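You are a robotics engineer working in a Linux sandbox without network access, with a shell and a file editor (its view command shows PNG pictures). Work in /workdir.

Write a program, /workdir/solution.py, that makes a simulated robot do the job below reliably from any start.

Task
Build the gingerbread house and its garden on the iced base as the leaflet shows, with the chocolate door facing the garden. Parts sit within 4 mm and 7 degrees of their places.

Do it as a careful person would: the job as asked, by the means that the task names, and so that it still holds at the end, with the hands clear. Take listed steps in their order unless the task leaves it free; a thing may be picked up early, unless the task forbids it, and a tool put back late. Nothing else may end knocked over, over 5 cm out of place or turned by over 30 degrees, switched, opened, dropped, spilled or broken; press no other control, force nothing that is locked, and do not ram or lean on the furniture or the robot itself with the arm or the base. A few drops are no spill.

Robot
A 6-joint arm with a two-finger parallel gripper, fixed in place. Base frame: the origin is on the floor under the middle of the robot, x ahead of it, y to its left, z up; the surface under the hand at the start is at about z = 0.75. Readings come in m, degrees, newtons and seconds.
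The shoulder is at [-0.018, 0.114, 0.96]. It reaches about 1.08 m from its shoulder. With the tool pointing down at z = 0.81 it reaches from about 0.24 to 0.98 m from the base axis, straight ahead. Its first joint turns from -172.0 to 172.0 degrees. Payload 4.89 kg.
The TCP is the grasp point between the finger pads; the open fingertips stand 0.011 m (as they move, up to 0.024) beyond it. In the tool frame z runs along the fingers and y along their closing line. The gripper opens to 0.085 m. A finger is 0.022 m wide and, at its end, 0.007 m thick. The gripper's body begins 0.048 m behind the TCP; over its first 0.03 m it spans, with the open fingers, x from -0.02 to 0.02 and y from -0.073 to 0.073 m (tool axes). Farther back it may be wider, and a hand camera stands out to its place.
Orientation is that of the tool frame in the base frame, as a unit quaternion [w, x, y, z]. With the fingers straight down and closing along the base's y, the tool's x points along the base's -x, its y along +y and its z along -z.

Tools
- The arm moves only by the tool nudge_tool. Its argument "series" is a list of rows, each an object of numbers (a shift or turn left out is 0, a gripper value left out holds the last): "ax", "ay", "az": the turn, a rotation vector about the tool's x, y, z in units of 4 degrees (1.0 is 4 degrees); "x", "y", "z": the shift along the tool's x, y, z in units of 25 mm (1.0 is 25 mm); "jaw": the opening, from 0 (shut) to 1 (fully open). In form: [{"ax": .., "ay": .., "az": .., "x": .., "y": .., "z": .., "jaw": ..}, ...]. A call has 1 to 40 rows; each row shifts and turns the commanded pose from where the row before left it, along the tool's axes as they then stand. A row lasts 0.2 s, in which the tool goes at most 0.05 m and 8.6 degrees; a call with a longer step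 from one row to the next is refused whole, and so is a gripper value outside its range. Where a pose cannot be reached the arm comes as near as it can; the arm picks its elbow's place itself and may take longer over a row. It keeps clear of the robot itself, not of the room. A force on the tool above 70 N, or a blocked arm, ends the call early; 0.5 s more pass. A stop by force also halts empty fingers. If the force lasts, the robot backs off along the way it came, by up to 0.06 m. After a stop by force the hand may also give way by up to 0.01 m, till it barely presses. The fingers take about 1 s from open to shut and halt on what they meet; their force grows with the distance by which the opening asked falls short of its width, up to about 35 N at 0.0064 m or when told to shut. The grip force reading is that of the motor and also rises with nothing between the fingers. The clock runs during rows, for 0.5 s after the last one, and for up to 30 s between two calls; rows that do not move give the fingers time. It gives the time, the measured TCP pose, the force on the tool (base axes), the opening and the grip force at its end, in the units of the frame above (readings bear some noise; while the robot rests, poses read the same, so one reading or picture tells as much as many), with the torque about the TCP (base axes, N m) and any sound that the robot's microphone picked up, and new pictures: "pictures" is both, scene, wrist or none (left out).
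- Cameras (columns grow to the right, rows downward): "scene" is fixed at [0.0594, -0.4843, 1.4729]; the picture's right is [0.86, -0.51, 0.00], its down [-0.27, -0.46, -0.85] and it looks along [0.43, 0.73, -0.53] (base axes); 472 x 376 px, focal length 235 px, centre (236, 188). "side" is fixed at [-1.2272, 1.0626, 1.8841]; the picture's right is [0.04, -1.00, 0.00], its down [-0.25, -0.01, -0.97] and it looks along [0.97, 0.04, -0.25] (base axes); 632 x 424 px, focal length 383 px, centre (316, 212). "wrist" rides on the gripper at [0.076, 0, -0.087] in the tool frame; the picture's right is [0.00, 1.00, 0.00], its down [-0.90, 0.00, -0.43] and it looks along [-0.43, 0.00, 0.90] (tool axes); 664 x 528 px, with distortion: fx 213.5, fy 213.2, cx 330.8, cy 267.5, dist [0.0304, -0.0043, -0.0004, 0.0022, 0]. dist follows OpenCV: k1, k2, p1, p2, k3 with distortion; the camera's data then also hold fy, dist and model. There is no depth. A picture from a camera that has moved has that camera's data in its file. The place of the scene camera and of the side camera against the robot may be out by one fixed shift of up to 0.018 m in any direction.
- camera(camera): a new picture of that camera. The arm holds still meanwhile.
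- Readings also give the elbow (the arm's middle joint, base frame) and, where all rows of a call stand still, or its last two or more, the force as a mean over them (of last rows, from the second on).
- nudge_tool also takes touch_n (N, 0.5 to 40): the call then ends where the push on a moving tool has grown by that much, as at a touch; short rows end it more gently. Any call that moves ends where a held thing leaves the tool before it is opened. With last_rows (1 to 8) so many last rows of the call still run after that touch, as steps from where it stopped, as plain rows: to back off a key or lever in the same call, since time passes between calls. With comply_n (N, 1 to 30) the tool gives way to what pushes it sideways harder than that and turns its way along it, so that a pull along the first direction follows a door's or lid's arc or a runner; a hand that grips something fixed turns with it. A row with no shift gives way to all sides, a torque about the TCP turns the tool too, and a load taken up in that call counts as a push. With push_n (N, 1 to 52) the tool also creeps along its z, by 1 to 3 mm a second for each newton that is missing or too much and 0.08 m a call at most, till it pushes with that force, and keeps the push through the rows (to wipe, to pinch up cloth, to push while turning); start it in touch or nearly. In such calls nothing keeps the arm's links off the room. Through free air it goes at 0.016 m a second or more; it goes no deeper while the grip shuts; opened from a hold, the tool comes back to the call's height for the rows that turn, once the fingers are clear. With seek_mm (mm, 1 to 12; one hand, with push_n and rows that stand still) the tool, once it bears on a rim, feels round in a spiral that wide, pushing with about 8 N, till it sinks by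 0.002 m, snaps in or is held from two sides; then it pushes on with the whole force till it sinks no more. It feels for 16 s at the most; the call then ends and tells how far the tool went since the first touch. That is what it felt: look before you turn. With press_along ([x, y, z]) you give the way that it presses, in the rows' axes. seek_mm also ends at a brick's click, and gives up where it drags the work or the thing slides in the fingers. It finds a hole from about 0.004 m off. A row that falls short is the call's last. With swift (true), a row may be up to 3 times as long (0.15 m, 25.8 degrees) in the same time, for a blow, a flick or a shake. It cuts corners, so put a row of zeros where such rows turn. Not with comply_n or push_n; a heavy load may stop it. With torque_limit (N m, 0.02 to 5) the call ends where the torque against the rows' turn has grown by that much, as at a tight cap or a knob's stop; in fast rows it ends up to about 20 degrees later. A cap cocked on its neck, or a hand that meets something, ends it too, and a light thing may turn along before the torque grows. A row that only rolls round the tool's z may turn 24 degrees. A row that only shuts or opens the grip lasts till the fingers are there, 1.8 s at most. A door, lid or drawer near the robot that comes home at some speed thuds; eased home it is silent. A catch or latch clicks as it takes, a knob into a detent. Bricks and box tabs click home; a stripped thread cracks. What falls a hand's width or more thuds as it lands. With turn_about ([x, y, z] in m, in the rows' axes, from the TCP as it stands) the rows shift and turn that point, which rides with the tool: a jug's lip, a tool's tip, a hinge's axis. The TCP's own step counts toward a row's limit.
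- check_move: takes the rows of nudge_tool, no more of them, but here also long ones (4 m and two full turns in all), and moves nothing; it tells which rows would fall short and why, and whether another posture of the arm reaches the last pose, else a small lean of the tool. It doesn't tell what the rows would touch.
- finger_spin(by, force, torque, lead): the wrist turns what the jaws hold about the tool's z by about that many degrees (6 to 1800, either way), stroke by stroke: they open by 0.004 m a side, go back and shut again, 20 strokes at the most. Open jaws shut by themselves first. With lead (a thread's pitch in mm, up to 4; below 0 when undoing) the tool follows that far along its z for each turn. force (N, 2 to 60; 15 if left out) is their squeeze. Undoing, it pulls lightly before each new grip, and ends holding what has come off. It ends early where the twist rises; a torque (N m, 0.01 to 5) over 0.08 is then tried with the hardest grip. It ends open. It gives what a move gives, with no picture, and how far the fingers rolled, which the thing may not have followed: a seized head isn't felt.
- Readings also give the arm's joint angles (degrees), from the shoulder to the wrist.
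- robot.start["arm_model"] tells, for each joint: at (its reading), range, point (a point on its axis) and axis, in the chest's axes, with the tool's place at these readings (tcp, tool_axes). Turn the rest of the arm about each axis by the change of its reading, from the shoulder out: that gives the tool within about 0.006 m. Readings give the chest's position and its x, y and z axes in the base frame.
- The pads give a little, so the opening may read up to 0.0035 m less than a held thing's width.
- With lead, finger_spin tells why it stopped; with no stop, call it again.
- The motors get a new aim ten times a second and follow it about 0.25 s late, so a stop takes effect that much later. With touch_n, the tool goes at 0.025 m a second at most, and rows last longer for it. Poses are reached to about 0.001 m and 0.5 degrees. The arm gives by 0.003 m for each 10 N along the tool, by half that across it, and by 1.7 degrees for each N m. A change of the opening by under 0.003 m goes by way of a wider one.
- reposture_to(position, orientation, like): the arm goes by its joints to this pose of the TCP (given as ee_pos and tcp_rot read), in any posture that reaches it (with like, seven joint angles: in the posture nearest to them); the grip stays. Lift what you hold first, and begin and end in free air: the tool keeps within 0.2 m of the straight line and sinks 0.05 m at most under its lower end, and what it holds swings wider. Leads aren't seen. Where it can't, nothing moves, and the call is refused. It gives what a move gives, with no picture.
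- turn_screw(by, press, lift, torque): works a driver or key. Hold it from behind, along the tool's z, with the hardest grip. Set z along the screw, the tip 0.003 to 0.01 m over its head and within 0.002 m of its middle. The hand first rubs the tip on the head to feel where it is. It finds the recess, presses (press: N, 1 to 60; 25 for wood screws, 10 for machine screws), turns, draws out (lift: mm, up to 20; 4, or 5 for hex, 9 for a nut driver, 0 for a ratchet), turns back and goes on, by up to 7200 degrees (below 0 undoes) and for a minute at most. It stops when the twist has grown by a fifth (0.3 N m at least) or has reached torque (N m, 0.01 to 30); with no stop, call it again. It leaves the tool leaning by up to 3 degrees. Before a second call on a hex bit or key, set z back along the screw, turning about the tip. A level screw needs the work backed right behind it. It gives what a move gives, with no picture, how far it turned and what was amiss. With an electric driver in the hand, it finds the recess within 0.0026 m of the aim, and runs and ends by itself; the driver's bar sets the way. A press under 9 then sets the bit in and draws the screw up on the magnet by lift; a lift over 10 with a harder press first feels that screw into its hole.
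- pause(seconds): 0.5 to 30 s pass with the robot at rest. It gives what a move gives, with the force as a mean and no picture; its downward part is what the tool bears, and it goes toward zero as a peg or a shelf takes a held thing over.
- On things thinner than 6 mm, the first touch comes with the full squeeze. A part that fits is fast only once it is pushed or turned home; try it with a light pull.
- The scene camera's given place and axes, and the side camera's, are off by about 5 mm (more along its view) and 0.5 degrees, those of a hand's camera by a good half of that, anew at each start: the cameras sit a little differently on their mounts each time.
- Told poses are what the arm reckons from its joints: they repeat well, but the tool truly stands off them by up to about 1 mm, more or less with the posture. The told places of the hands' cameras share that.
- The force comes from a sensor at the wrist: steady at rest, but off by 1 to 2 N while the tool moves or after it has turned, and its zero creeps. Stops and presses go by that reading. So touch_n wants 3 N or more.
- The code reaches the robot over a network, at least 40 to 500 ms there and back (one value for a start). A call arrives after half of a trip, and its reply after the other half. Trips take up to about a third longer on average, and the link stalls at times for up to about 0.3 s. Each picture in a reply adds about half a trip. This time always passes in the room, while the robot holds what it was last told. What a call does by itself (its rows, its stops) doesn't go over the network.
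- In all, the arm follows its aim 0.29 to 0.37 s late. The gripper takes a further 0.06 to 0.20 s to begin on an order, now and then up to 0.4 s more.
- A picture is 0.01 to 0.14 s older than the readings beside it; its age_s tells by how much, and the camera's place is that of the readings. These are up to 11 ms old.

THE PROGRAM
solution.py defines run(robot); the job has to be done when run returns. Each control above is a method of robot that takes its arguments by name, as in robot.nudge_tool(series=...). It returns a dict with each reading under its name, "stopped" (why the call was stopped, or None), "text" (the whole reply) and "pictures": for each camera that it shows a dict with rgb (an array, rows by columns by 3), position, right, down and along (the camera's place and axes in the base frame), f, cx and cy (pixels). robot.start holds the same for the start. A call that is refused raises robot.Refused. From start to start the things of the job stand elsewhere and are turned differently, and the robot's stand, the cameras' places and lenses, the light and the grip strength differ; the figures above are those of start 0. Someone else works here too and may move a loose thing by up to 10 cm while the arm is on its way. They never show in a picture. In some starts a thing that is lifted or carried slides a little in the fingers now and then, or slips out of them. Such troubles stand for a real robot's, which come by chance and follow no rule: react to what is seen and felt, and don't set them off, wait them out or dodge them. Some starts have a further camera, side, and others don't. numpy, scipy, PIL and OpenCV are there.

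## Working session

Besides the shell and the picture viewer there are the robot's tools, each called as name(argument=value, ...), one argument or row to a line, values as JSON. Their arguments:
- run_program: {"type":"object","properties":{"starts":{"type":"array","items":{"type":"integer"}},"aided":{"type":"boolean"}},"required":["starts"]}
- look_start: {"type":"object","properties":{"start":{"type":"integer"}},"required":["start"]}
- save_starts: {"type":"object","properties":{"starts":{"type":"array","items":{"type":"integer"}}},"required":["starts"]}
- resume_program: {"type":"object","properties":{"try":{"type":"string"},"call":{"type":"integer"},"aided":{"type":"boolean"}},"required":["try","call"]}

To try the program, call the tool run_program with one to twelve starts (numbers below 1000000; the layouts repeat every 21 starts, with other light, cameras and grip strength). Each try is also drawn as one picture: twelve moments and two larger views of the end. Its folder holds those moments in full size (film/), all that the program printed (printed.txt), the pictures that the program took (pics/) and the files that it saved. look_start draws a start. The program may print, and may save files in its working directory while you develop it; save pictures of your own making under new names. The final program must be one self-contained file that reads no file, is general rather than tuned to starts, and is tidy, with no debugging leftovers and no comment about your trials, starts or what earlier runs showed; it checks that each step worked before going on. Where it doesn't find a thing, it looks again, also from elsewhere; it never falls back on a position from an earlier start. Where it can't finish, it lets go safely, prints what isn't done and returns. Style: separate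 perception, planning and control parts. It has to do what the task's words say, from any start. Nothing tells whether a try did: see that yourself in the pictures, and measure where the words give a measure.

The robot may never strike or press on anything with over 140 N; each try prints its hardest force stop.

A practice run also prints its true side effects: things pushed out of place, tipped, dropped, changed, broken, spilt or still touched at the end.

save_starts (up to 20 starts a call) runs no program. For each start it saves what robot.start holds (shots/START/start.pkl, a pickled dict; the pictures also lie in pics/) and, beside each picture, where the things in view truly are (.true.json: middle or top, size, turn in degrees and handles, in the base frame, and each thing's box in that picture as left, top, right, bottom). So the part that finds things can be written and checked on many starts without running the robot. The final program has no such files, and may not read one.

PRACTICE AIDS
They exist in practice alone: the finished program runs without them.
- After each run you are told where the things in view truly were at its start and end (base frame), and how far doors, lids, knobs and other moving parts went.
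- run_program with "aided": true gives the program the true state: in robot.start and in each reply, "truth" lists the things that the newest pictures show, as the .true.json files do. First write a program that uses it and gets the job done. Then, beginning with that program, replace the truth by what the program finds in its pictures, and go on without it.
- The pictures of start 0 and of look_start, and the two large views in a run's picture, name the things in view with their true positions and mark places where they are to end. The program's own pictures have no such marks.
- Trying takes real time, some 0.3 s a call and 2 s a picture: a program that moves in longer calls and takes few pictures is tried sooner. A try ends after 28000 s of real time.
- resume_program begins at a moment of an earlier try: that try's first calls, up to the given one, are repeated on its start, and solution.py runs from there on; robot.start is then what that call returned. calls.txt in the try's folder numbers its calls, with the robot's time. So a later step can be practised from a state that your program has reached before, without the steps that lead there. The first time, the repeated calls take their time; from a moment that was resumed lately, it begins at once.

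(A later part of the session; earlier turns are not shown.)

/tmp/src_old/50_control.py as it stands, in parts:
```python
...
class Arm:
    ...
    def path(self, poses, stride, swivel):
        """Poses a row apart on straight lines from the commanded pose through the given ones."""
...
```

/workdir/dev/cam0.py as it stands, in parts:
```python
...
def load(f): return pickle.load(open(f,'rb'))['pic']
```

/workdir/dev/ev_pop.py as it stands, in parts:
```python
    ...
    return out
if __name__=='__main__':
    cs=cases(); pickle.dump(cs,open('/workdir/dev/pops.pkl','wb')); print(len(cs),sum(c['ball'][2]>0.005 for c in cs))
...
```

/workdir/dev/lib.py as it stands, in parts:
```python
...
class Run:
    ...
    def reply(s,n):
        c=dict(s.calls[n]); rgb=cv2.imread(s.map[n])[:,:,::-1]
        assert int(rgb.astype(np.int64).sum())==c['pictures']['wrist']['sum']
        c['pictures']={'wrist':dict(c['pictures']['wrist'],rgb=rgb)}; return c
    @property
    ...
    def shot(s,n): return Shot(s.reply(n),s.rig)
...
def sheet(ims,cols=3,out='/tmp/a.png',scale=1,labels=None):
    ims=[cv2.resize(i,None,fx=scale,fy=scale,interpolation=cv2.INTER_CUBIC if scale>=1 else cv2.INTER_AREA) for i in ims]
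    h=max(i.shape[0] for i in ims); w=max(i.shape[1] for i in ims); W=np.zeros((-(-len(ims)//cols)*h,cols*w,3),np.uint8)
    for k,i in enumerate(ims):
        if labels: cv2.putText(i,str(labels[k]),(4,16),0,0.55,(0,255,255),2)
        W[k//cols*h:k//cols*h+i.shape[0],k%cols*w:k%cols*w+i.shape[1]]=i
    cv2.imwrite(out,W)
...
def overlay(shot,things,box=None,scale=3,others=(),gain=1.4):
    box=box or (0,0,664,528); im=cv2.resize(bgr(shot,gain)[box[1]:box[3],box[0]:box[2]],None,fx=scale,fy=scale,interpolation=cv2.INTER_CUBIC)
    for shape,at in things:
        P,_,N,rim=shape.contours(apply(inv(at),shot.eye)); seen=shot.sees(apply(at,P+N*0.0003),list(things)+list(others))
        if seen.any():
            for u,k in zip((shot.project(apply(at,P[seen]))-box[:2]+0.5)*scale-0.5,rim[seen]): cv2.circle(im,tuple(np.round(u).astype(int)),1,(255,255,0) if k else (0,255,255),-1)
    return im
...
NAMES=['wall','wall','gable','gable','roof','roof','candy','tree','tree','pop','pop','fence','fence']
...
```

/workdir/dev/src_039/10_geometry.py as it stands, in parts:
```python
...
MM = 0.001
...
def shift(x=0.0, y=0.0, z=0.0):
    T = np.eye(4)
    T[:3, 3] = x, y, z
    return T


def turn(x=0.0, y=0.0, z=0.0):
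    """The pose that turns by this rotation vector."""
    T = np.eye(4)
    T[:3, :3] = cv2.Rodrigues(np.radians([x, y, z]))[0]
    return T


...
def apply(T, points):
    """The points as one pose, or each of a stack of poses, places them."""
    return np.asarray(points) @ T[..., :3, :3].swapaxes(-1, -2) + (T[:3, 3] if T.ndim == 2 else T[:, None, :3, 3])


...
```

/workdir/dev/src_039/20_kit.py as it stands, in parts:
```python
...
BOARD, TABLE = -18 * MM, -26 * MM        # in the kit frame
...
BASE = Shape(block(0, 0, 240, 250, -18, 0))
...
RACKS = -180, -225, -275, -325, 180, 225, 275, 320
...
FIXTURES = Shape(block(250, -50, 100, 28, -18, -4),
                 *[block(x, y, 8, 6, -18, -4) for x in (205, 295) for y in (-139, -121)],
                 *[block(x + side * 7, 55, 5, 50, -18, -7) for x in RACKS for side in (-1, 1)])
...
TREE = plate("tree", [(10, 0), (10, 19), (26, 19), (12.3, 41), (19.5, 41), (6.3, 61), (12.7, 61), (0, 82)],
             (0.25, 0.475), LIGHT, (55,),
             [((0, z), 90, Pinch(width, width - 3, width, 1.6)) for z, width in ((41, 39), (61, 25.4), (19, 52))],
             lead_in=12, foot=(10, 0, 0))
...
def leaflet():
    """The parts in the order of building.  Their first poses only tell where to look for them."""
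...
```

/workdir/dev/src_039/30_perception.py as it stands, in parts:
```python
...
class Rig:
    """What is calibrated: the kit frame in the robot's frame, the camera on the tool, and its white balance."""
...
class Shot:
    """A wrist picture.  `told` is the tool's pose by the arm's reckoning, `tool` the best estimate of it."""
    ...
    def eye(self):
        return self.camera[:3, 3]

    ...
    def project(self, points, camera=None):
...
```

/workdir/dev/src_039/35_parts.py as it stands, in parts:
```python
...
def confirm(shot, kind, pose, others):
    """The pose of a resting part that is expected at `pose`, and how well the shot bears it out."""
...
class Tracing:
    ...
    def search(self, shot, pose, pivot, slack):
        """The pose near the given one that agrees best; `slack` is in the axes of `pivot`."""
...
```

```bash
cd /workdir/dev; cat > /tmp/t.py <<'E'
from lib import *
import re
for name in ('tree','fence','wall','gable'):
  rows=[]
  for d in sorted(glob.glob('/workdir/runs/03[459]_start*')):
    n=0; first=False
    for l in open(d+'/log.txt'):
        if l.startswith('  #'): n=int(l.split()[0][1:])
        if l.startswith('====='): first=True
        if l.startswith('fit '+name) and first:
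            first=False
            v=np.array(re.search(r'\[(.*?)\]',l)[1].split(),float); s=float(re.search(r'\] ([\d.]+) grip',l)[1])
            if abs(v[1]-55)<5: rows.append((d[-12:],n,v[0],v[1]-55,s))
  e=np.array([r[3] for r in rows]); print(name,len(e),'mean %.2f sd %.2f'%(e.mean(),e.std()),np.percentile(e,[0,10,50,90,100]))
  if name=='tree':
    for r in sorted(rows,key=lambda r:r[3]): print('%s#%d x%.0f %.1f s%.2f;'%(r[0][1:3]+r[0][-4:],*r[1:]),end=' ')
    print()
E
python3 - < /tmp/t.py; sed -n '/^def confirm/,/^def /p;/^class Tracing/,/^def /p' ../src/35_parts.py; sed -n '/^def fit/,/^def /p' ../src/3*.py
```

```text
#411 t970.7 n21 [ 225.15 54.72 116.93] h90 l0 F[-0.2, -1.6, -1.9] w0.02 g0.2 PIC
fit tree [225.36 53.03 -18.00 0.00 -0.00 90.32] [-1.97 -0.36 0.00 -0.00 -0.00 0.32] 0.72 grip 0 0.02 2.111 None
align 0 [-0.07 -0.29 -0.65] 0.295
#428 t999.6 c [ 225.30 52.74 60.83] h90 l0 F[0.3, -0.1, -0.6] w0.0081 g4.2 PIC taken
#429 t1001.9 n5 [ 225.30 52.60 75.53] h90 l0 F[-0.3, 0.0, -0.6] w0.0081 g3.7 PIC touch_n=10
#430 t1004.8 n5 [ 214.43 43.24 77.53] h97 l0 F[0.7, 0.3, 0.2] w0.0081 g4.2 PIC touch_n=5
follow 0.57 [ 0.00 -0.00 1.86 -0.00 0.00 0.00] 0.87
#431 t1007.7 n6 [ 198.00 27.57 78.83] h108 l0 F[-0.4, -1.1, -1.0] w0.0081 g3.6 PIC touch_n=5
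#432 t1009.7 n4 [ 185.87 14.81 79.43] h115 l0 F[-0.4, 0.2, -0.2] w0.0081 g3.2 PIC touch_n=5
follow 0.68 [ 0.01 0.01 4.24 0.00 0.00 -0.00] 0.81
follow 0.68 [ 0.01 0.00 0.53 -0.00 -2.05 0.00] 0.79
#433 t1012.6 n6 [169.80 -7.58 67.83] h126 l0 F[0.2, -0.5, -0.3] w0.0081 g3.9 PIC touch_n=5
#434 t1014.6 n4 [159.09 -21.89 68.43] h133 l0 F[-0.2, 0.0, -0.1] w0.0081 g4.3 PIC touch_n=5
#435 t1017.3 n6 [142.03 -41.31 85.63] h144 l0 F[-0.1, -0.2, -0.6] w0.0081 g3.9 PIC touch_n=5
#436 t1019.5 n5 [125.24 -55.07 86.63] h155 l0 F[0.0, -0.7, -0.7] w0.0081 g3.7 PIC touch_n=5
#437 t1021.5 n5 [108.85 -60.77 85.83] h166 l0 F[0.1, 0.5, -0.9] w0.0081 g3.6 PIC touch_n=5
#438 t1024.0 n7 [ 85.91 -50.08 86.13] h-180 l0 F[-0.4, -0.8, 1.1] w0.0081 g4.0 PIC touch_n=5
register [ 0.42 0.17 0.02 0.03 -0.01 -0.03] 0.896
align 6 [ 0.04 0.39 0.42] 0.42
#446 t1037.3 n7 [ 87.32 -49.79 78.23] h-180 l0 F[-0.3, -0.3, 3.2] w0.0081 g3.8 PIC touch_n=5
follow 0.6 [ 0.00 -0.00 -0.11 -0.00 -0.00 0.00] 0.61
follow 0.6 [-0.00 -0.00 0.16 -0.00 -0.80 0.00] 0.65
seated [-0.44 -0.28 8.92 -0.11 -0.16 0.10] [-0.44 -0.26 8.95 -0.44 -0.30 8.89] True
#447 t1039.9 n7 [ 86.83 -49.86 71.33] h-180 l0 F[0.7, -0.8, 2.2] w0.0081 g4.1 PIC touch_n=5
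follow 0.66 [-0.01 -0.02 -5.55 -0.00 0.00 0.00] 0.82
follow 0.66 [-1.08 -0.00 0.14 -0.00 -1.12 0.00] 0.61
seated [-0.04 -0.24 2.02 -0.14 -0.09 0.08] [-0.04 -0.23 2.04 -0.04 -0.26 2.01] True
#450 t1045.2 n7 [ 86.55 -50.29 123.93] h-180 l0 F[0.1, 0.6, -0.7] w0.0148 g0.1 PIC
inspect tree [ 0.05 0.36 0.05 -0.02 0.06 -0.13] 0.474
inspect tree [-2.58 0.55 -1.17 0.54 -3.96 -1.33] 0.533
#451 t1050.9 n18 [ 0.56 -20.60 190.03] h90 l10 F[0.6, 0.8, 0.3] w0.0396 g0.0 PIC
register [ 0.30 -0.53 0.05 0.01 -0.01 -0.02] 0.937
#452 t1053.6 n7 [ 86.35 -29.22 140.53] h90 l0 F[1.0, 1.2, 1.0] w0.0396 g0.1 PIC
#453 t1056.3 n6 [ 52.89 2.37 142.43] h90 l10 F[0.7, 1.5, 0.8] w0.0396 g0.0 PIC
#454 t1059.4 n8 [ 153.02 2.35 92.13] h90 l10 F[0.7, 1.2, 1.4] w0.0396 g0.1 PIC
#455 t1062.2 n7 [102.62 -87.30 92.63] h90 l5 F[0.6, 2.1, 0.3] w0.0396 g0.0 PIC
search tree [103.00 -37.44 1.00] [ 81.96 -50.08 -3.92 -43.41 -0.12 -173.77] 0.812
#456 t1075.0 n19 [119.64 -50.06 121.33] h1 l28 F[1.9, 3.0, 2.8] w0.0196 g0.1 PIC
fit tree [ 82.44 -49.95 -3.96 -43.48 0.18 -174.36] [-0.45 -0.13 0.20 -0.33 0.05 -0.52] 0.839 grip 1 0.02 16.879 [ 150.00 -165.00 -18.00 0.00 0.00 0.00]
align 0 [-0.33 0.15 -0.59] 0.152
tree 48 mean -0.44 sd 0.82 [-3.08 -1.64 -0.17  0.30  0.70]
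35t213#227 x180 -3.1 s0.79; 35t213#274 x225 -2.7 s0.73; 39t213#411 x225 -2.0 s0.72; 34t206#260 x225 -1.9 s0.81; 39t220#436 x225 -1.8 s0.76; 39t222#436 x180 -1.6 s0.72; 35t215#283 x225 -1.6 s0.79; 39t213#382 x180 -1.5 s0.65; 39t216#425 x225 -1.4 s0.76; 34t208#208 x225 -0.9 s0.81; 35t214#238 x225 -0.7 s0.76; 34t210#256 x225 -0.7 s0.77; 35t215#251 x180 -0.6 s0.81; 34t208#175 x180 -0.5 s0.79; 35t214#210 x180 -0.4 s0.83; 39t217#213 x180 -0.4 s0.78; 39t220#405 x180 -0.4 s0.80; 35t212#198 x180 -0.3 s0.86; 39t218#295 x180 -0.3 s0.73; 35t210#200 x180 -0.3 s0.80; 39t219#303 x225 -0.3 s0.89; 35t206#260 x225 -0.3 s0.80; 39t221#455 x180 -0.3 s0.82; 39t221#484 x225 -0.2 s0.77; 35t206#234 x180 -0.2 s0.91; 35t211#190 x180 -0.2 s0.99; 35t212#226 x225 -0.1 s0.82; 39t233#345 x225 -0.1 s0.87; 34t206#234 x180 -0.1 s0.89; 34t210#229 x180 -0.1 s0.89; 35t210#229 x225 -0.1 s0.78; 39t218#321 x225 -0.1 s0.80; 39t216#389 x180 -0.0 s0.85; 39t233#313 x180 -0.0 s0.86; 39t223#309 x180 -0.0 s0.84; 39t217#246 x225 0.0 s0.82; 39t219#263 x180 0.0 s0.80; 34t205#194 x180 0.1 s0.82; 35t211#220 x225 0.2 s0.87; 39t222#657 x225 0.2 s0.93; 39t223#348 x225 0.3 s0.85; 34t205#221 x225 0.3 s0.81; 34t207#187 x180 0.3 s0.96; 34t209#186 x180 0.3 s0.76; 34t209#210 x225 0.4 s0.84; 35t207#232 x180 0.5 s0.86; 35t207#260 x225 0.5 s0.86; 34t207#213 x225 0.7 s0.85; 
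fence 43 mean 0.34 sd 0.41 [-0.69 -0.04  0.26  0.96  1.25]
wall 48 mean 0.31 sd 0.37 [-0.44 -0.23  0.29  0.73  1.16]
gable 48 mean 0.38 sd 0.40 [-0.35 -0.22  0.47  0.73  1.36]
def confirm(shot, kind, pose, others):
    """The pose of a resting part that is expected at `pose`, and how well the shot bears it out."""
    body = BALL if kind is POP else kind
    slack, pivot = (kind.stray, pose) if stands(pose) else ((2, 2, 0.6, 0.6, 0.6, 2), level_at(body, pose))
    found, support = fit([shot], body, pose, slack, others, pivot)
    if support < 0.75:
        wider = fit([shot], body, pose, np.multiply(slack, [3.5, 2.5, 1, 1, 1, 2.5]), others, pivot)
        found, support = max((found, support), wider, key=lambda entry: entry[1])
    if kind is POP:
        found, clearness = aim_stick([shot], found[:3, 3], [angle_between(pose[:3, 2], [0, 0, 1])], others)
        support *= clearness
    return settled(kind, found), support


def door_strength(shot, pose, others):
class Tracing:
    """The edges of a held part as one shot shows them.  Of a plate that is seen edge-on, only those across it count."""

    def __init__(self, shot, kind, held):
        self.kind, pose, shot = kind, shot.tool @ held, shot.past_fingers()
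        points, along, _, _ = traces(shot, kind.shape, pose, [(FIXTURES, np.eye(4))], 0.02)
        placed = apply(pose, points)
        found, strength = shot.find_edges(*shot.normals(placed, along @ pose[:3, :3].T), 6 if kind is ROOF else 2.5)
        placed = shot.eye + shot.rays(found) * np.linalg.norm(placed - shot.eye, axis=1, keepdims=True)
        self.points, self.along = apply(inv(pose), placed), along
        first, second = likeness(self.flanks(shot, pose[None], 2.5)[:, 0], kind.tint)
        along = self.along = along * np.where(first >= second, 1, -1)[:, None]
        inner = np.minimum(first, second) > 0.6        # whether the part shows on both sides
        keep = (strength > 2) & (np.maximum(first, second) > 0.6)
        if kind in PLATES and abs(held[1, 1]) > 0.9:
            pixels, normals = self.pixels(shot, pose)
            inner |= ~shot.sees(shot.eye + shot.rays(pixels - 2.5 * normals), [(kind.shape, pose)])
            keep &= np.abs(along[:, 1]) > 0.9
        self.points, self.along, self.inner = self.points[keep], along[keep], inner[keep]
        self.learn_shading(shot, pose)

    def pixels(self, shot, poses):
        placed = apply(poses, self.points)
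        return shot.normals(placed, apply(poses, self.points + self.along) - placed)

    def flanks(self, shot, poses, reach):
        pixels, normals = self.pixels(shot, poses)
        return shot.sample([pixels + reach * normals, pixels - reach * normals])

    def learn_shading(self, shot, pose):
        first, second = np.log(self.flanks(shot, pose[None], 1.5)[:, 0] + 8).mean(-1)
        self.shading = np.tanh((first - second) / 0.05)

    def agreement(self, shot, poses, reach=1.5):
        """For each pose, how well the shot shows the edges there (0 to 1)."""
        first, second = np.log(self.flanks(shot, poses, reach) + 8)
        sides = self.flanks(shot, poses, reach + 1)
        (on, off), black = likeness(sides, self.kind.tint), sides[1].sum(-1) < 50
        inner = np.tanh((first - second).mean(-1) / 0.07) * self.shading * np.maximum(off, black)
        outer = np.tanh(np.linalg.norm(first - second, axis=-1) / 0.35) * (1 - off / 2)
        return (on * np.where(self.inner, inner, outer)).sum(1) / (np.where(self.inner, self.shading ** 2, 1).sum() + 1e-6)

    def search(self, shot, pose, pivot, slack):
        """The pose near the given one that agrees best; `slack` is in the axes of `pivot`."""
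        rest = inv(pivot) @ pose
        v = hunt(lambda moves, reach: 30 * self.agreement(shot, pivot @ moves @ rest, reach), slack, 4000)
        pixels, normals = self.pixels(shot, pivot @ step(v) @ rest)
        found, strength = shot.find_edges(pixels, normals, 2)
        misfit = lambda v: ((self.pixels(shot, pivot @ step(v) @ rest)[0] - found) * normals).sum(1)[strength > 2]
        return pivot @ step(solve(misfit, v, slack, 0.5)) @ rest

    def follow(self, shot, held):
        """The part's pose in the tool frame, and how well the shot bears it out.

        The simplest account is believed unless another is clearly better: the part has not moved; it has sunk; it
        has moved anyhow."""
        pads, pose = shot.tool @ shift(z=12 * MM), shot.tool @ held
        best = held, self.agreement(shot, pose[None])[0]
        for pivot, slack in (shift(*pads[:3, 3]), (0.1, 0.1, 10, 0.01, 0.01, 0.01)), (pads, self.kind.slide):
            if best[1] < 0.7:
                slid = self.search(shot, pose, pivot, np.array(slack))
                support = self.agreement(shot, slid[None])[0]
                note("   follow", round(best[1], 2), six(inv(pads) @ slid @ inv(held) @ shift(z=12*MM)), round(support, 2))
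                if support > best[1] + 0.2:
                    best = inv(shot.tool) @ slid, support
        if best[1] > 0.5:
            self.learn_shading(shot, shot.tool @ best[0])
        return best


def follow_pop(others, shot, held):
def fit(shots, kind, guess, slack, others=(), pivot=None):
    """The pose of a part near a guess and how well the shots bear it out (0 to 1).

    `slack` is how far the pose may be off, as six numbers in the axes of `pivot` (the part's own if left out)."""
    pivot = guess if pivot is None else pivot
    slack, rest = np.array(slack, float), inv(pivot) @ guess
    place = lambda v: pivot @ step(v) @ rest

    def merits(moves, reach):
        total = np.zeros(len(moves))
        for shot in shots:
            points, along, out, rim = traces(shot, kind.shape, pivot @ moves[0] @ rest, others)
            if len(points):
                inner, outer = flanks(shot, points + swell * MM * out, along, out, pivot @ moves @ rest, reach)
                colouring = likeness(inner, kind.tint) - 0.5 * likeness(outer, kind.tint)
                total += (contrast(inner, outer) + 0.5 * rim * colouring).sum(1)
        return total

    swell = 0.0
    for _ in range(2):
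        v, support = refine(shots, kind.shape, place, np.r_[hunt(merits, slack), swell], slack, others)
        if abs(v[6] - swell) < 0.25:
            break
        swell = v[6]
    return place(v), support * min(1.0, max(tinted(shot, kind, place(v), others) for shot in shots) / 0.3)


def level_at(kind, pose):
```

```bash
cd /workdir/dev; sed -i '$ d' lib.py; tail -3 lib.py; cat > /tmp/t.py <<'E'
from lib import *
ims=[];labs=[]
for k,st,n,x,e in ((35,213,227,180,-3.1),(39,222,436,180,-1.6),(34,206,260,225,-1.9),(35,211,190,180,-0.2)):
    r=Run(k,st); s=r.shot(n)
    for dy in (None,0,e):
        T=shift(x*MM,(55+(dy or 0))*MM,BOARD)@turn(z=90)
        u=s.project(apply(T,[0,0,0.05]))[::1]; box=(int(u[0])-32,int(u[1])-50,int(u[0])+32,int(u[1])+50)
        if dy==e and k==35 and st==211: continue
        ims.append(overlay(s,[] if dy is None else [(TREE.shape,T)],box,scale=5,gain=2)); labs.append('%d %s'%(st,dy))
sheet(ims,6,labels=labs)
E
python3 - < /tmp/t.py; sed -n '/^def traces/,/^def fit/p' ../src/3*.py | head -150
```

```text
            n=int(l.split()[0][1:])
            if a<=n<=b and ('PIC' in l or 'stopped' in l): print(' '.join(l.split())[:170])
        elif a<=n<=b: print(' '.join(l.split())[:190])
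def traces(shot, shape, pose, others, grazing=0.2):
    """The contour samples of a shape that show in the shot, in the shape's frame."""
    contours = shape.contours(apply(inv(pose), shot.eye), grazing)
    seen = shot.sees(apply(pose, contours[0] + 0.3 * MM * contours[2]), [(shape, pose), *others])
    return [column[seen] for column in contours]


def flanks(shot, points, along, out, poses, reach):
    """For each pose, the colours just inside and just outside the contour samples."""
    placed = apply(poses, points)
    pixels, normals = shot.normals(placed, apply(poses, points + along) - placed)
    outward = shot.project(apply(poses, points + out * 0.1 * MM)) - pixels
    normals *= np.sign((outward * normals).sum(-1, keepdims=True)) * reach
    return shot.sample(pixels - normals), shot.sample(pixels + normals)


def contrast(a, b):
    return np.tanh(np.abs(a - b).sum(-1) / (0.15 * (a + b).sum(-1) + 15))


def refine(shots, shape, place, start, slack, others):
    """Fits the numbers v of the pose place(v) to nearby edges; also gives the share of the rim that they bear out.

    A seventh number is the swell: by how many millimetres the shape looks larger all round than it is."""
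    def misfit(v):
        pose = place(v)
        return np.concatenate([((shot.project(apply(pose, points + v[6] * MM * out)) - found) * normals).sum(1)
                               for shot, points, out, found, normals, _ in matches])

    v = start
    for reach in (3, 2, 1.5):
        pose, matches, expected = place(v), [], 0
        for shot in shots:
            points, along, out, rim = traces(shot, shape, pose, others)
            if len(points) < 4:
                continue
            pixels, normals = shot.normals(apply(pose, points + v[6] * MM * out), along @ pose[:3, :3].T)
            found, strength = shot.find_edges(pixels, normals, reach)
            matches.append((shot, *(column[strength > 2.5] for column in (points, out, found, normals, rim))))
            expected += rim.sum()
        if expected < 4:
            return v, 0.0
        v = solve(misfit, v, np.r_[slack, 0.3], reach / 4)
    return v, ((np.abs(misfit(v)) < 0.8) & np.concatenate([match[-1] for match in matches])).sum() / expected


def tinted(shot, kind, pose, others):
    """The share of the part's visible rim that has the kind's tint."""
    *samples, rim = traces(shot, kind.shape, pose, others)
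    if rim.sum() < 4:
        return 0.0
    return likeness(flanks(shot, *samples, pose[None], 2.5)[0][0, rim], kind.tint).mean()


def fit(shots, kind, guess, slack, others=(), pivot=None):Traceback (most recent call last):
  File "<stdin>", line 4, in <module>
  File "/workdir/dev/lib.py", line 22, in shot
    def shot(s,n): return Shot(s.reply(n),s.rig)
                               ~~~~~~~^^^
  File "/workdir/dev/lib.py", line 16, in reply
    assert int(rgb.astype(np.int64).sum())==c['pictures']['wrist']['sum']
           ^^^^^^^^^^^^^^^^^^^^^^^^^^^^^^^^^^^^^^^^^^^^^^^^^^^^^^^^^^^^^^
AssertionError
```

View /tmp/a.png

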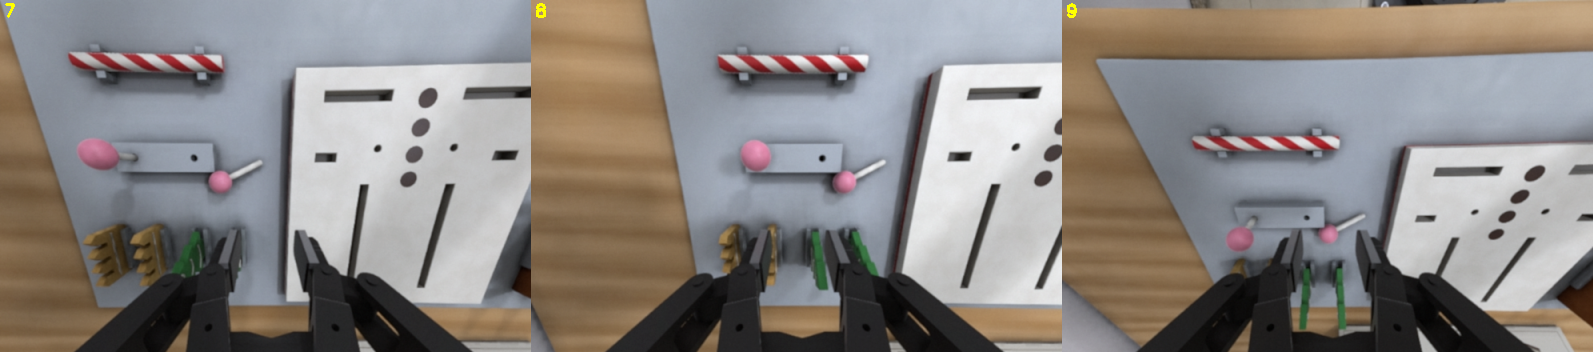

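```bash
cd /workdir/dev; python3 - <<'E'
s=open('lib.py').read()
s=s.replace("""        c=dict(s.calls[n]); rgb=cv2.imread(s.map[n])[:,:,::-1]
        assert int(rgb.astype(np.int64).sum())==c['pictures']['wrist']['sum']
""","""        c=dict(s.calls[n]); want=c['pictures']['wrist']['sum']
        k=s.files.index(s.map[n]) if n in s.map else 0
        for f in sorted(s.files,key=lambda f:abs(s.files.index(f)-k)):
            rgb=cv2.imread(f)[:,:,::-1]
            if int(rgb.astype(np.int64).sum())==want: break
        else: raise KeyError('no picture %s'%n)
""")
open('lib.py','w').write(s)
E
ls ../runs/035_start213/pics | grep -c wrist.png; python3 -c "
from lib import *
for k,st in ((35,213),(39,222),(34,206),(39,213)):
    r=Run(k,st); print(len(r.pics),len(r.files))"; python3 - < /tmp/t.py
```

```text
243
242 243
310 311
185 186
298 299
```

View /tmp/a.png

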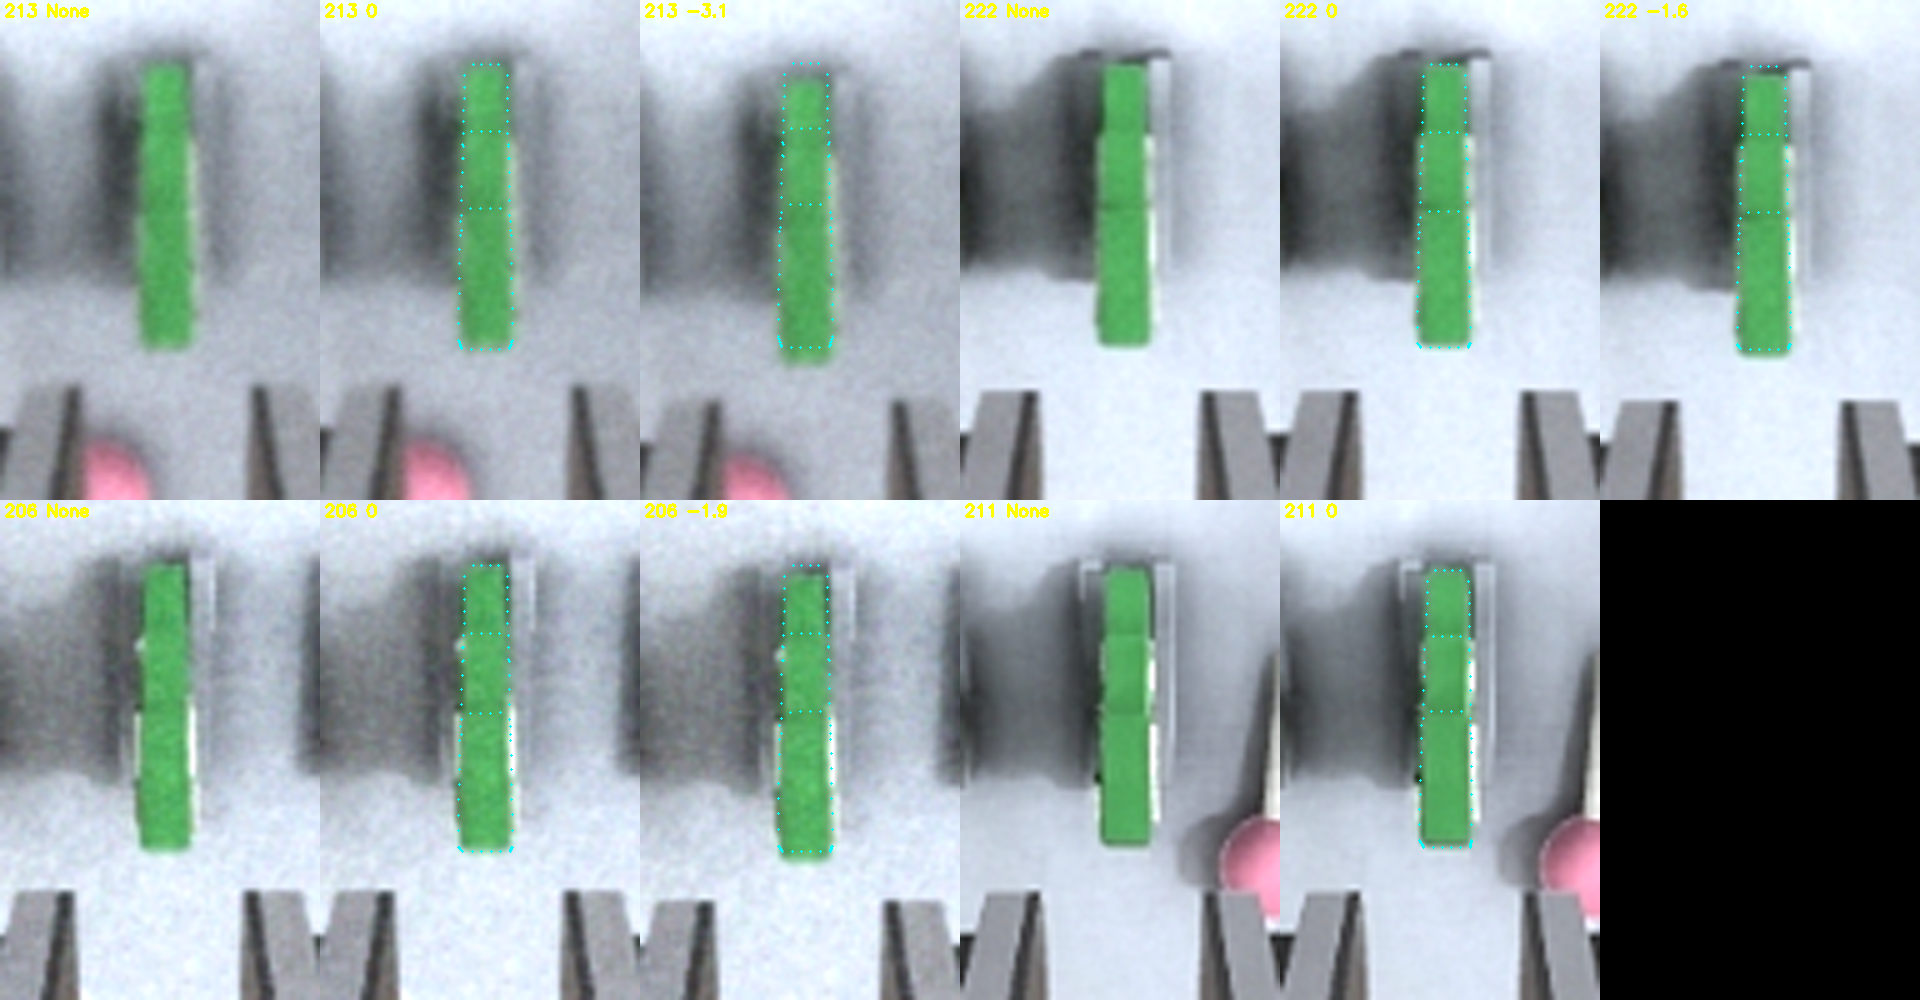

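```bash
cd /workdir/dev; cat > /workdir/dev/ev_hover.py <<'E'
from lib import *
import lib,re; lib.note=lambda *a:0
if not os.path.exists('/tmp/hover.pkl'):
    cases=[]
    for d in sorted(glob.glob('/workdir/runs/03[459]_start*')):
        n=0; first=False; r=None
        for l in open(d+'/log.txt'):
            if l.startswith('  #'): n=int(l.split()[0][1:])
            if l.startswith('====='): first=True
            if l.startswith('fit ') and first:
                first=False; name=l.split()[1]
                v=np.array(re.search(r'\[(.*?)\]',l)[1].split(),float)
                if name in('tree','fence','wall','gable') and abs(v[1]-55)<5:
                    r=r or Run(d); c=r.calls[n]; ps=c['parts']
                    i=min((np.linalg.norm(p[:2,3]*1000-v[:2]),i) for i,p in enumerate(ps) if p is not None)[1]
                    cases.append((d[-12:],n,i,r.reply(n),r.rig.__dict__,ps))
    pickle.dump(cases,open('/tmp/hover.pkl','wb'))
cases=pickle.load(open('/tmp/hover.pkl','rb')); P=leaflet()
def ev(names,step=1):
  for name in names:
    out=[]
    for d,n,i,rep,rig,ps in [c for c in cases if NAMES[c[2]]==name][::step]:
        others=[(BASE,np.eye(4)),(FIXTURES,np.eye(4))]+[(P[k].kind.shape,p) for k,p in enumerate(ps) if p is not None and k!=i]
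        pose,s=confirm(Shot(rep,Rig(**rig)),P[i].kind,ps[i],others)
        out.append((pose[0,3]*1000-RACKS[[0,1,2,3,7,8,11,12].index(i)],pose[1,3]*1000-55,s))
    o=np.array(out); print(name,len(o),'across sd %.2f'%o[:,0].std(),'along mean %.2f sd %.2f'%(o[:,1].mean(),o[:,1].std()),np.percentile(o[:,1],[0,10,90,100]),'support',np.percentile(o[:,2],[0,10,50]))
if __name__=='__main__': ev(sys.argv[1:] or ['tree'])
E
time python3 ev_hover.py tree; sed -n '/^def hunt/,/^def /p;/^def solve/,/^def /p' ../src/*.py | head -60; grep -n "def find_edges" -A22 ../src/30_perception.py
```

```text
tree 48 across sd 0.20 along mean -0.44 sd 0.82 [-3.08 -1.64  0.30  0.70] support [ 0.65  0.75  0.81]
def hunt(merits, slack, count=1200):
    """The six numbers, each within about its slack, for the move that scores best; by random tries that close in.

    merits(moves, reach) rates moves, the best so far first, by what lies `reach` pixels to either side of edges."""
    random, elite = np.random.default_rng(0), np.zeros((1, 6))
    for scatter, reach in ((1.0, 3.0), (0.4, 2.0), (0.15, 1.5), (0.06, 1.0)):
        tries = np.vstack([elite, random.choice(elite, count) + random.normal(0, scatter, (count, 6)) * slack])
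        elite = tries[np.argsort(0.5 * ((tries / slack) ** 2).sum(1) - merits(steps(tries), reach))[:30]]
    return elite[0]


def solve(misfit, start, spread, softness):
def solve(misfit, start, spread, softness):
    """Robust least squares on pixel misfits, with each unknown held toward zero by its spread."""
    def residuals(v):
        r = misfit(v)
        return np.r_[np.sign(r) * softness * np.sqrt(np.log1p((r / softness) ** 2)), v / spread]

    return least_squares(residuals, start, x_scale=spread, max_nfev=25).x


# ------------------------------------------------------------------------------------ the iced base

def base_edges():
110:    def find_edges(self, pixels, normals, reach, rising=False):
111-        """Where the clearest edge lies along each normal, and how strong it is."""
112-        steps = np.arange(-reach - 2, reach + 2.01, 0.25)
113-        line = pixels[:, None] + normals[:, None] * steps[:, None]
114-        tangent = (normals[:, ::-1] * [1, -1])[:, None]
115-        profile = np.mean([self.sample(line + k * tangent, smooth=cv2.INTER_CUBIC) for k in (-1, 0, 1)], 0)
116-        slope = 4 * gaussian_filter1d(profile, 2, axis=1, order=1)
117-        strength = slope.mean(2) if rising else np.sqrt((slope ** 2).mean(2))
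118-        peaks = (strength[:, 1:-1] >= strength[:, :-2]) & (strength[:, 1:-1] > strength[:, 2:])
119-        merit = peaks * strength[:, 1:-1] * (np.abs(steps[1:-1]) <= reach) / (1 + (steps[1:-1] / reach) ** 2)
120-        rows, i = np.arange(len(pixels)), merit.argmax(1) + 1
121-        a, b, c = (strength[rows, i + k] for k in (-1, 0, 1))
122-        offset = steps[i] + 0.25 * np.clip((a - c) / (2 * (a - 2 * b + c) - 1e-9), -1, 1)
123-        return pixels + normals * offset[:, None], np.where(merit.max(1) > 0, b, 0)
124-
125-    def top_view(self, level, things=()):
126-        """The picture laid out on a level plane: the cells' places, their colours, and which are in plain view."""
127-        axis = np.arange(-0.55, 0.55, CELL)
128-        x, y = np.meshgrid(axis + self.tool[0, 3], axis + self.tool[1, 3])
129-        places = np.dstack([x, y, np.full_like(x, level)])
130-        pixels = self.project(places)
131-        seen = self.framed(pixels) & (self.sample(pixels, self.mask(things), cv2.INTER_NEAREST) == 0)
132-        return places, self.sample(pixels), seen
real	0m28.624s
user	0m27.849s
sys	0m0.688s
```

```bash
cd /workdir; wc -l src/*.py; cat src/50_control.py
```

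```text
   253 src/10_geometry.py
   263 src/20_kit.py
   270 src/30_perception.py
   347 src/35_parts.py
   336 src/40_planning.py
   107 src/50_control.py
   406 src/60_job.py
    43 src/90_debug.py
  2025 total


# ========================================================================================= control

class Arm:
    """Moves the tool through poses in the kit frame and keeps the newest readings."""

    def __init__(self, robot):
        self.robot, self.reply, self.rig = robot, robot.start, Rig()
        self.kinematics = Kinematics(robot.start)
        self.commanded = reading_pose(robot.start)
        self.lost = False                # whether a held thing was reported to have left the fingers

    @property
    def pose(self):
        return inv(self.rig.kit) @ reading_pose(self.reply)

    @property
    def opening(self):
        return self.reply["width"]

    def shot(self):
        if "wrist" not in (self.reply.get("pictures") or {}):
            self.reply = {**self.reply, **self.robot.camera(camera="wrist")}
        return Shot(self.reply, self.rig)

    def nudge(self, rows, **options):
        try:
            self.reply = self.robot.nudge_tool(series=rows, **options)
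        except self.robot.Refused as refusal:
            raise Trouble(f"a move was refused ({refusal})") from refusal
        self.lost |= "left the tool" in (self.reply["stopped"] or "")
        if self.reply["stopped"] or "out of reach" in self.reply["text"]:
            self.commanded = reading_pose(self.reply)
            return False
        return True

    def move(self, *poses, stride=0.04, swivel=7.0, opening=None, look=False, **options):
        """Goes through the poses, at most `stride` and `swivel` to a row; tells whether nothing stopped it."""
        path = [self.commanded]
        for pose in poses:
            path += self.kinematics.glide(path[-1], self.rig.kit @ pose, stride, swivel)
        steps = [inv(a) @ b for a, b in pairwise(path + path[-1:] * 2)]
        rows = [dict(zip(("x", "y", "z", "ax", "ay", "az"), map(float, np.r_[d[:3, 3] / 0.025, rotvec(d) / 4])))
                for d in steps]
        if opening is not None:
            rows[0]["jaw"] = float(opening / FULL_OPENING)
        for first in range(0, len(rows), 40):
            if look and first + 40 >= len(rows):
                options["pictures"] = "wrist"
            if not self.nudge(rows[first:first + 40], **options):
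                return False
        reached = reading_pose(self.reply)
        if apart(path[0], path[-1])[0] > 10 * MM:
            path[-1] = path[-1] @ turn(*rotvec(inv(path[-1]) @ reached) / 3)
        distance, angle = apart(path[-1], reached)
        self.commanded = reached if angle > 2 else shift(*reached[:3, 3] - path[-1][:3, 3]) @ path[-1]
        return distance < 6 * MM

    def align(self, pose, points, way):
        """Comes to the pose along `way` again and again, till the points (tool frame) stand a hair from their aims.

        The arm moves in steps of about a millimetre, so each coming ends a little differently."""
        aim, free = pose, np.array(self.reply["wrist_force"])
        for count in range(14):
            self.move(shift(*-2 * MM * way) @ aim, aim)
            if np.linalg.norm(self.reply["wrist_force"] - free) > 4:
                self.advance(-10 * MM * way)
                raise Trouble("the hand has met something")
            errors = apply(self.pose, points) - apply(pose, points)
            if np.linalg.norm(np.cross(errors, way), axis=1).max() < (0.33 + 0.025 * count) * MM:
                break
            aim = shift(*self.pose[:3, 3] - pose[:3, 3] - errors.mean(0)) @ pose
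        note("   align", count, errors.mean(0) * 1000, np.linalg.norm(np.cross(errors, way), axis=1).max() * 1000)

    def advance(self, offset, **options):
        """Shifts the tool from where it is."""
        return self.move(shift(*offset) @ inv(self.rig.kit) @ self.commanded, **options)

    def grip(self, *openings):
        self.nudge([{"jaw": float(opening / FULL_OPENING)} for opening in openings])

    def holds(self, pinch, force):
        """Whether the fingers are on the part with this force.  A close call is settled by more readings."""
        readings = [self.reply["gripper_force"]]
        while force and abs(np.mean(readings) - force) < 0.5 and len(readings) < 4:
            readings.append(self.robot.pause(seconds=0.5)["gripper_force"])
        return self.opening <= pinch.snug * MM and np.mean(readings) >= force

    def squeeze(self, pinch):
        """Closes on a part till it is held well; tells whether it is.

        The fingers end up to a millimetre off what is asked.  Asking for less could crush the part, so they open
        a little and close again instead; less is only asked where they have met nothing."""
        asked = pinch.asked
        for count in range(18):
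            self.lost = False
            self.grip(*[pinch.opening(4 + count * 2.3 % 3)] * (count > 0), asked * MM)
            if "crash" in self.reply["text"]:
                raise Hopeless("it broke")
            if not self.lost and self.holds(pinch, pinch.firm * np.clip(1.4 - count / 15, 0.6, 1)):
                return True
            if self.opening < min(asked + 0.25, pinch.width - 0.6) * MM and self.reply["gripper_force"] < pinch.firm / 2:
                asked -= 0.3
                if self.opening < (pinch.width - 2.5) * MM:
                    break
        return False
```

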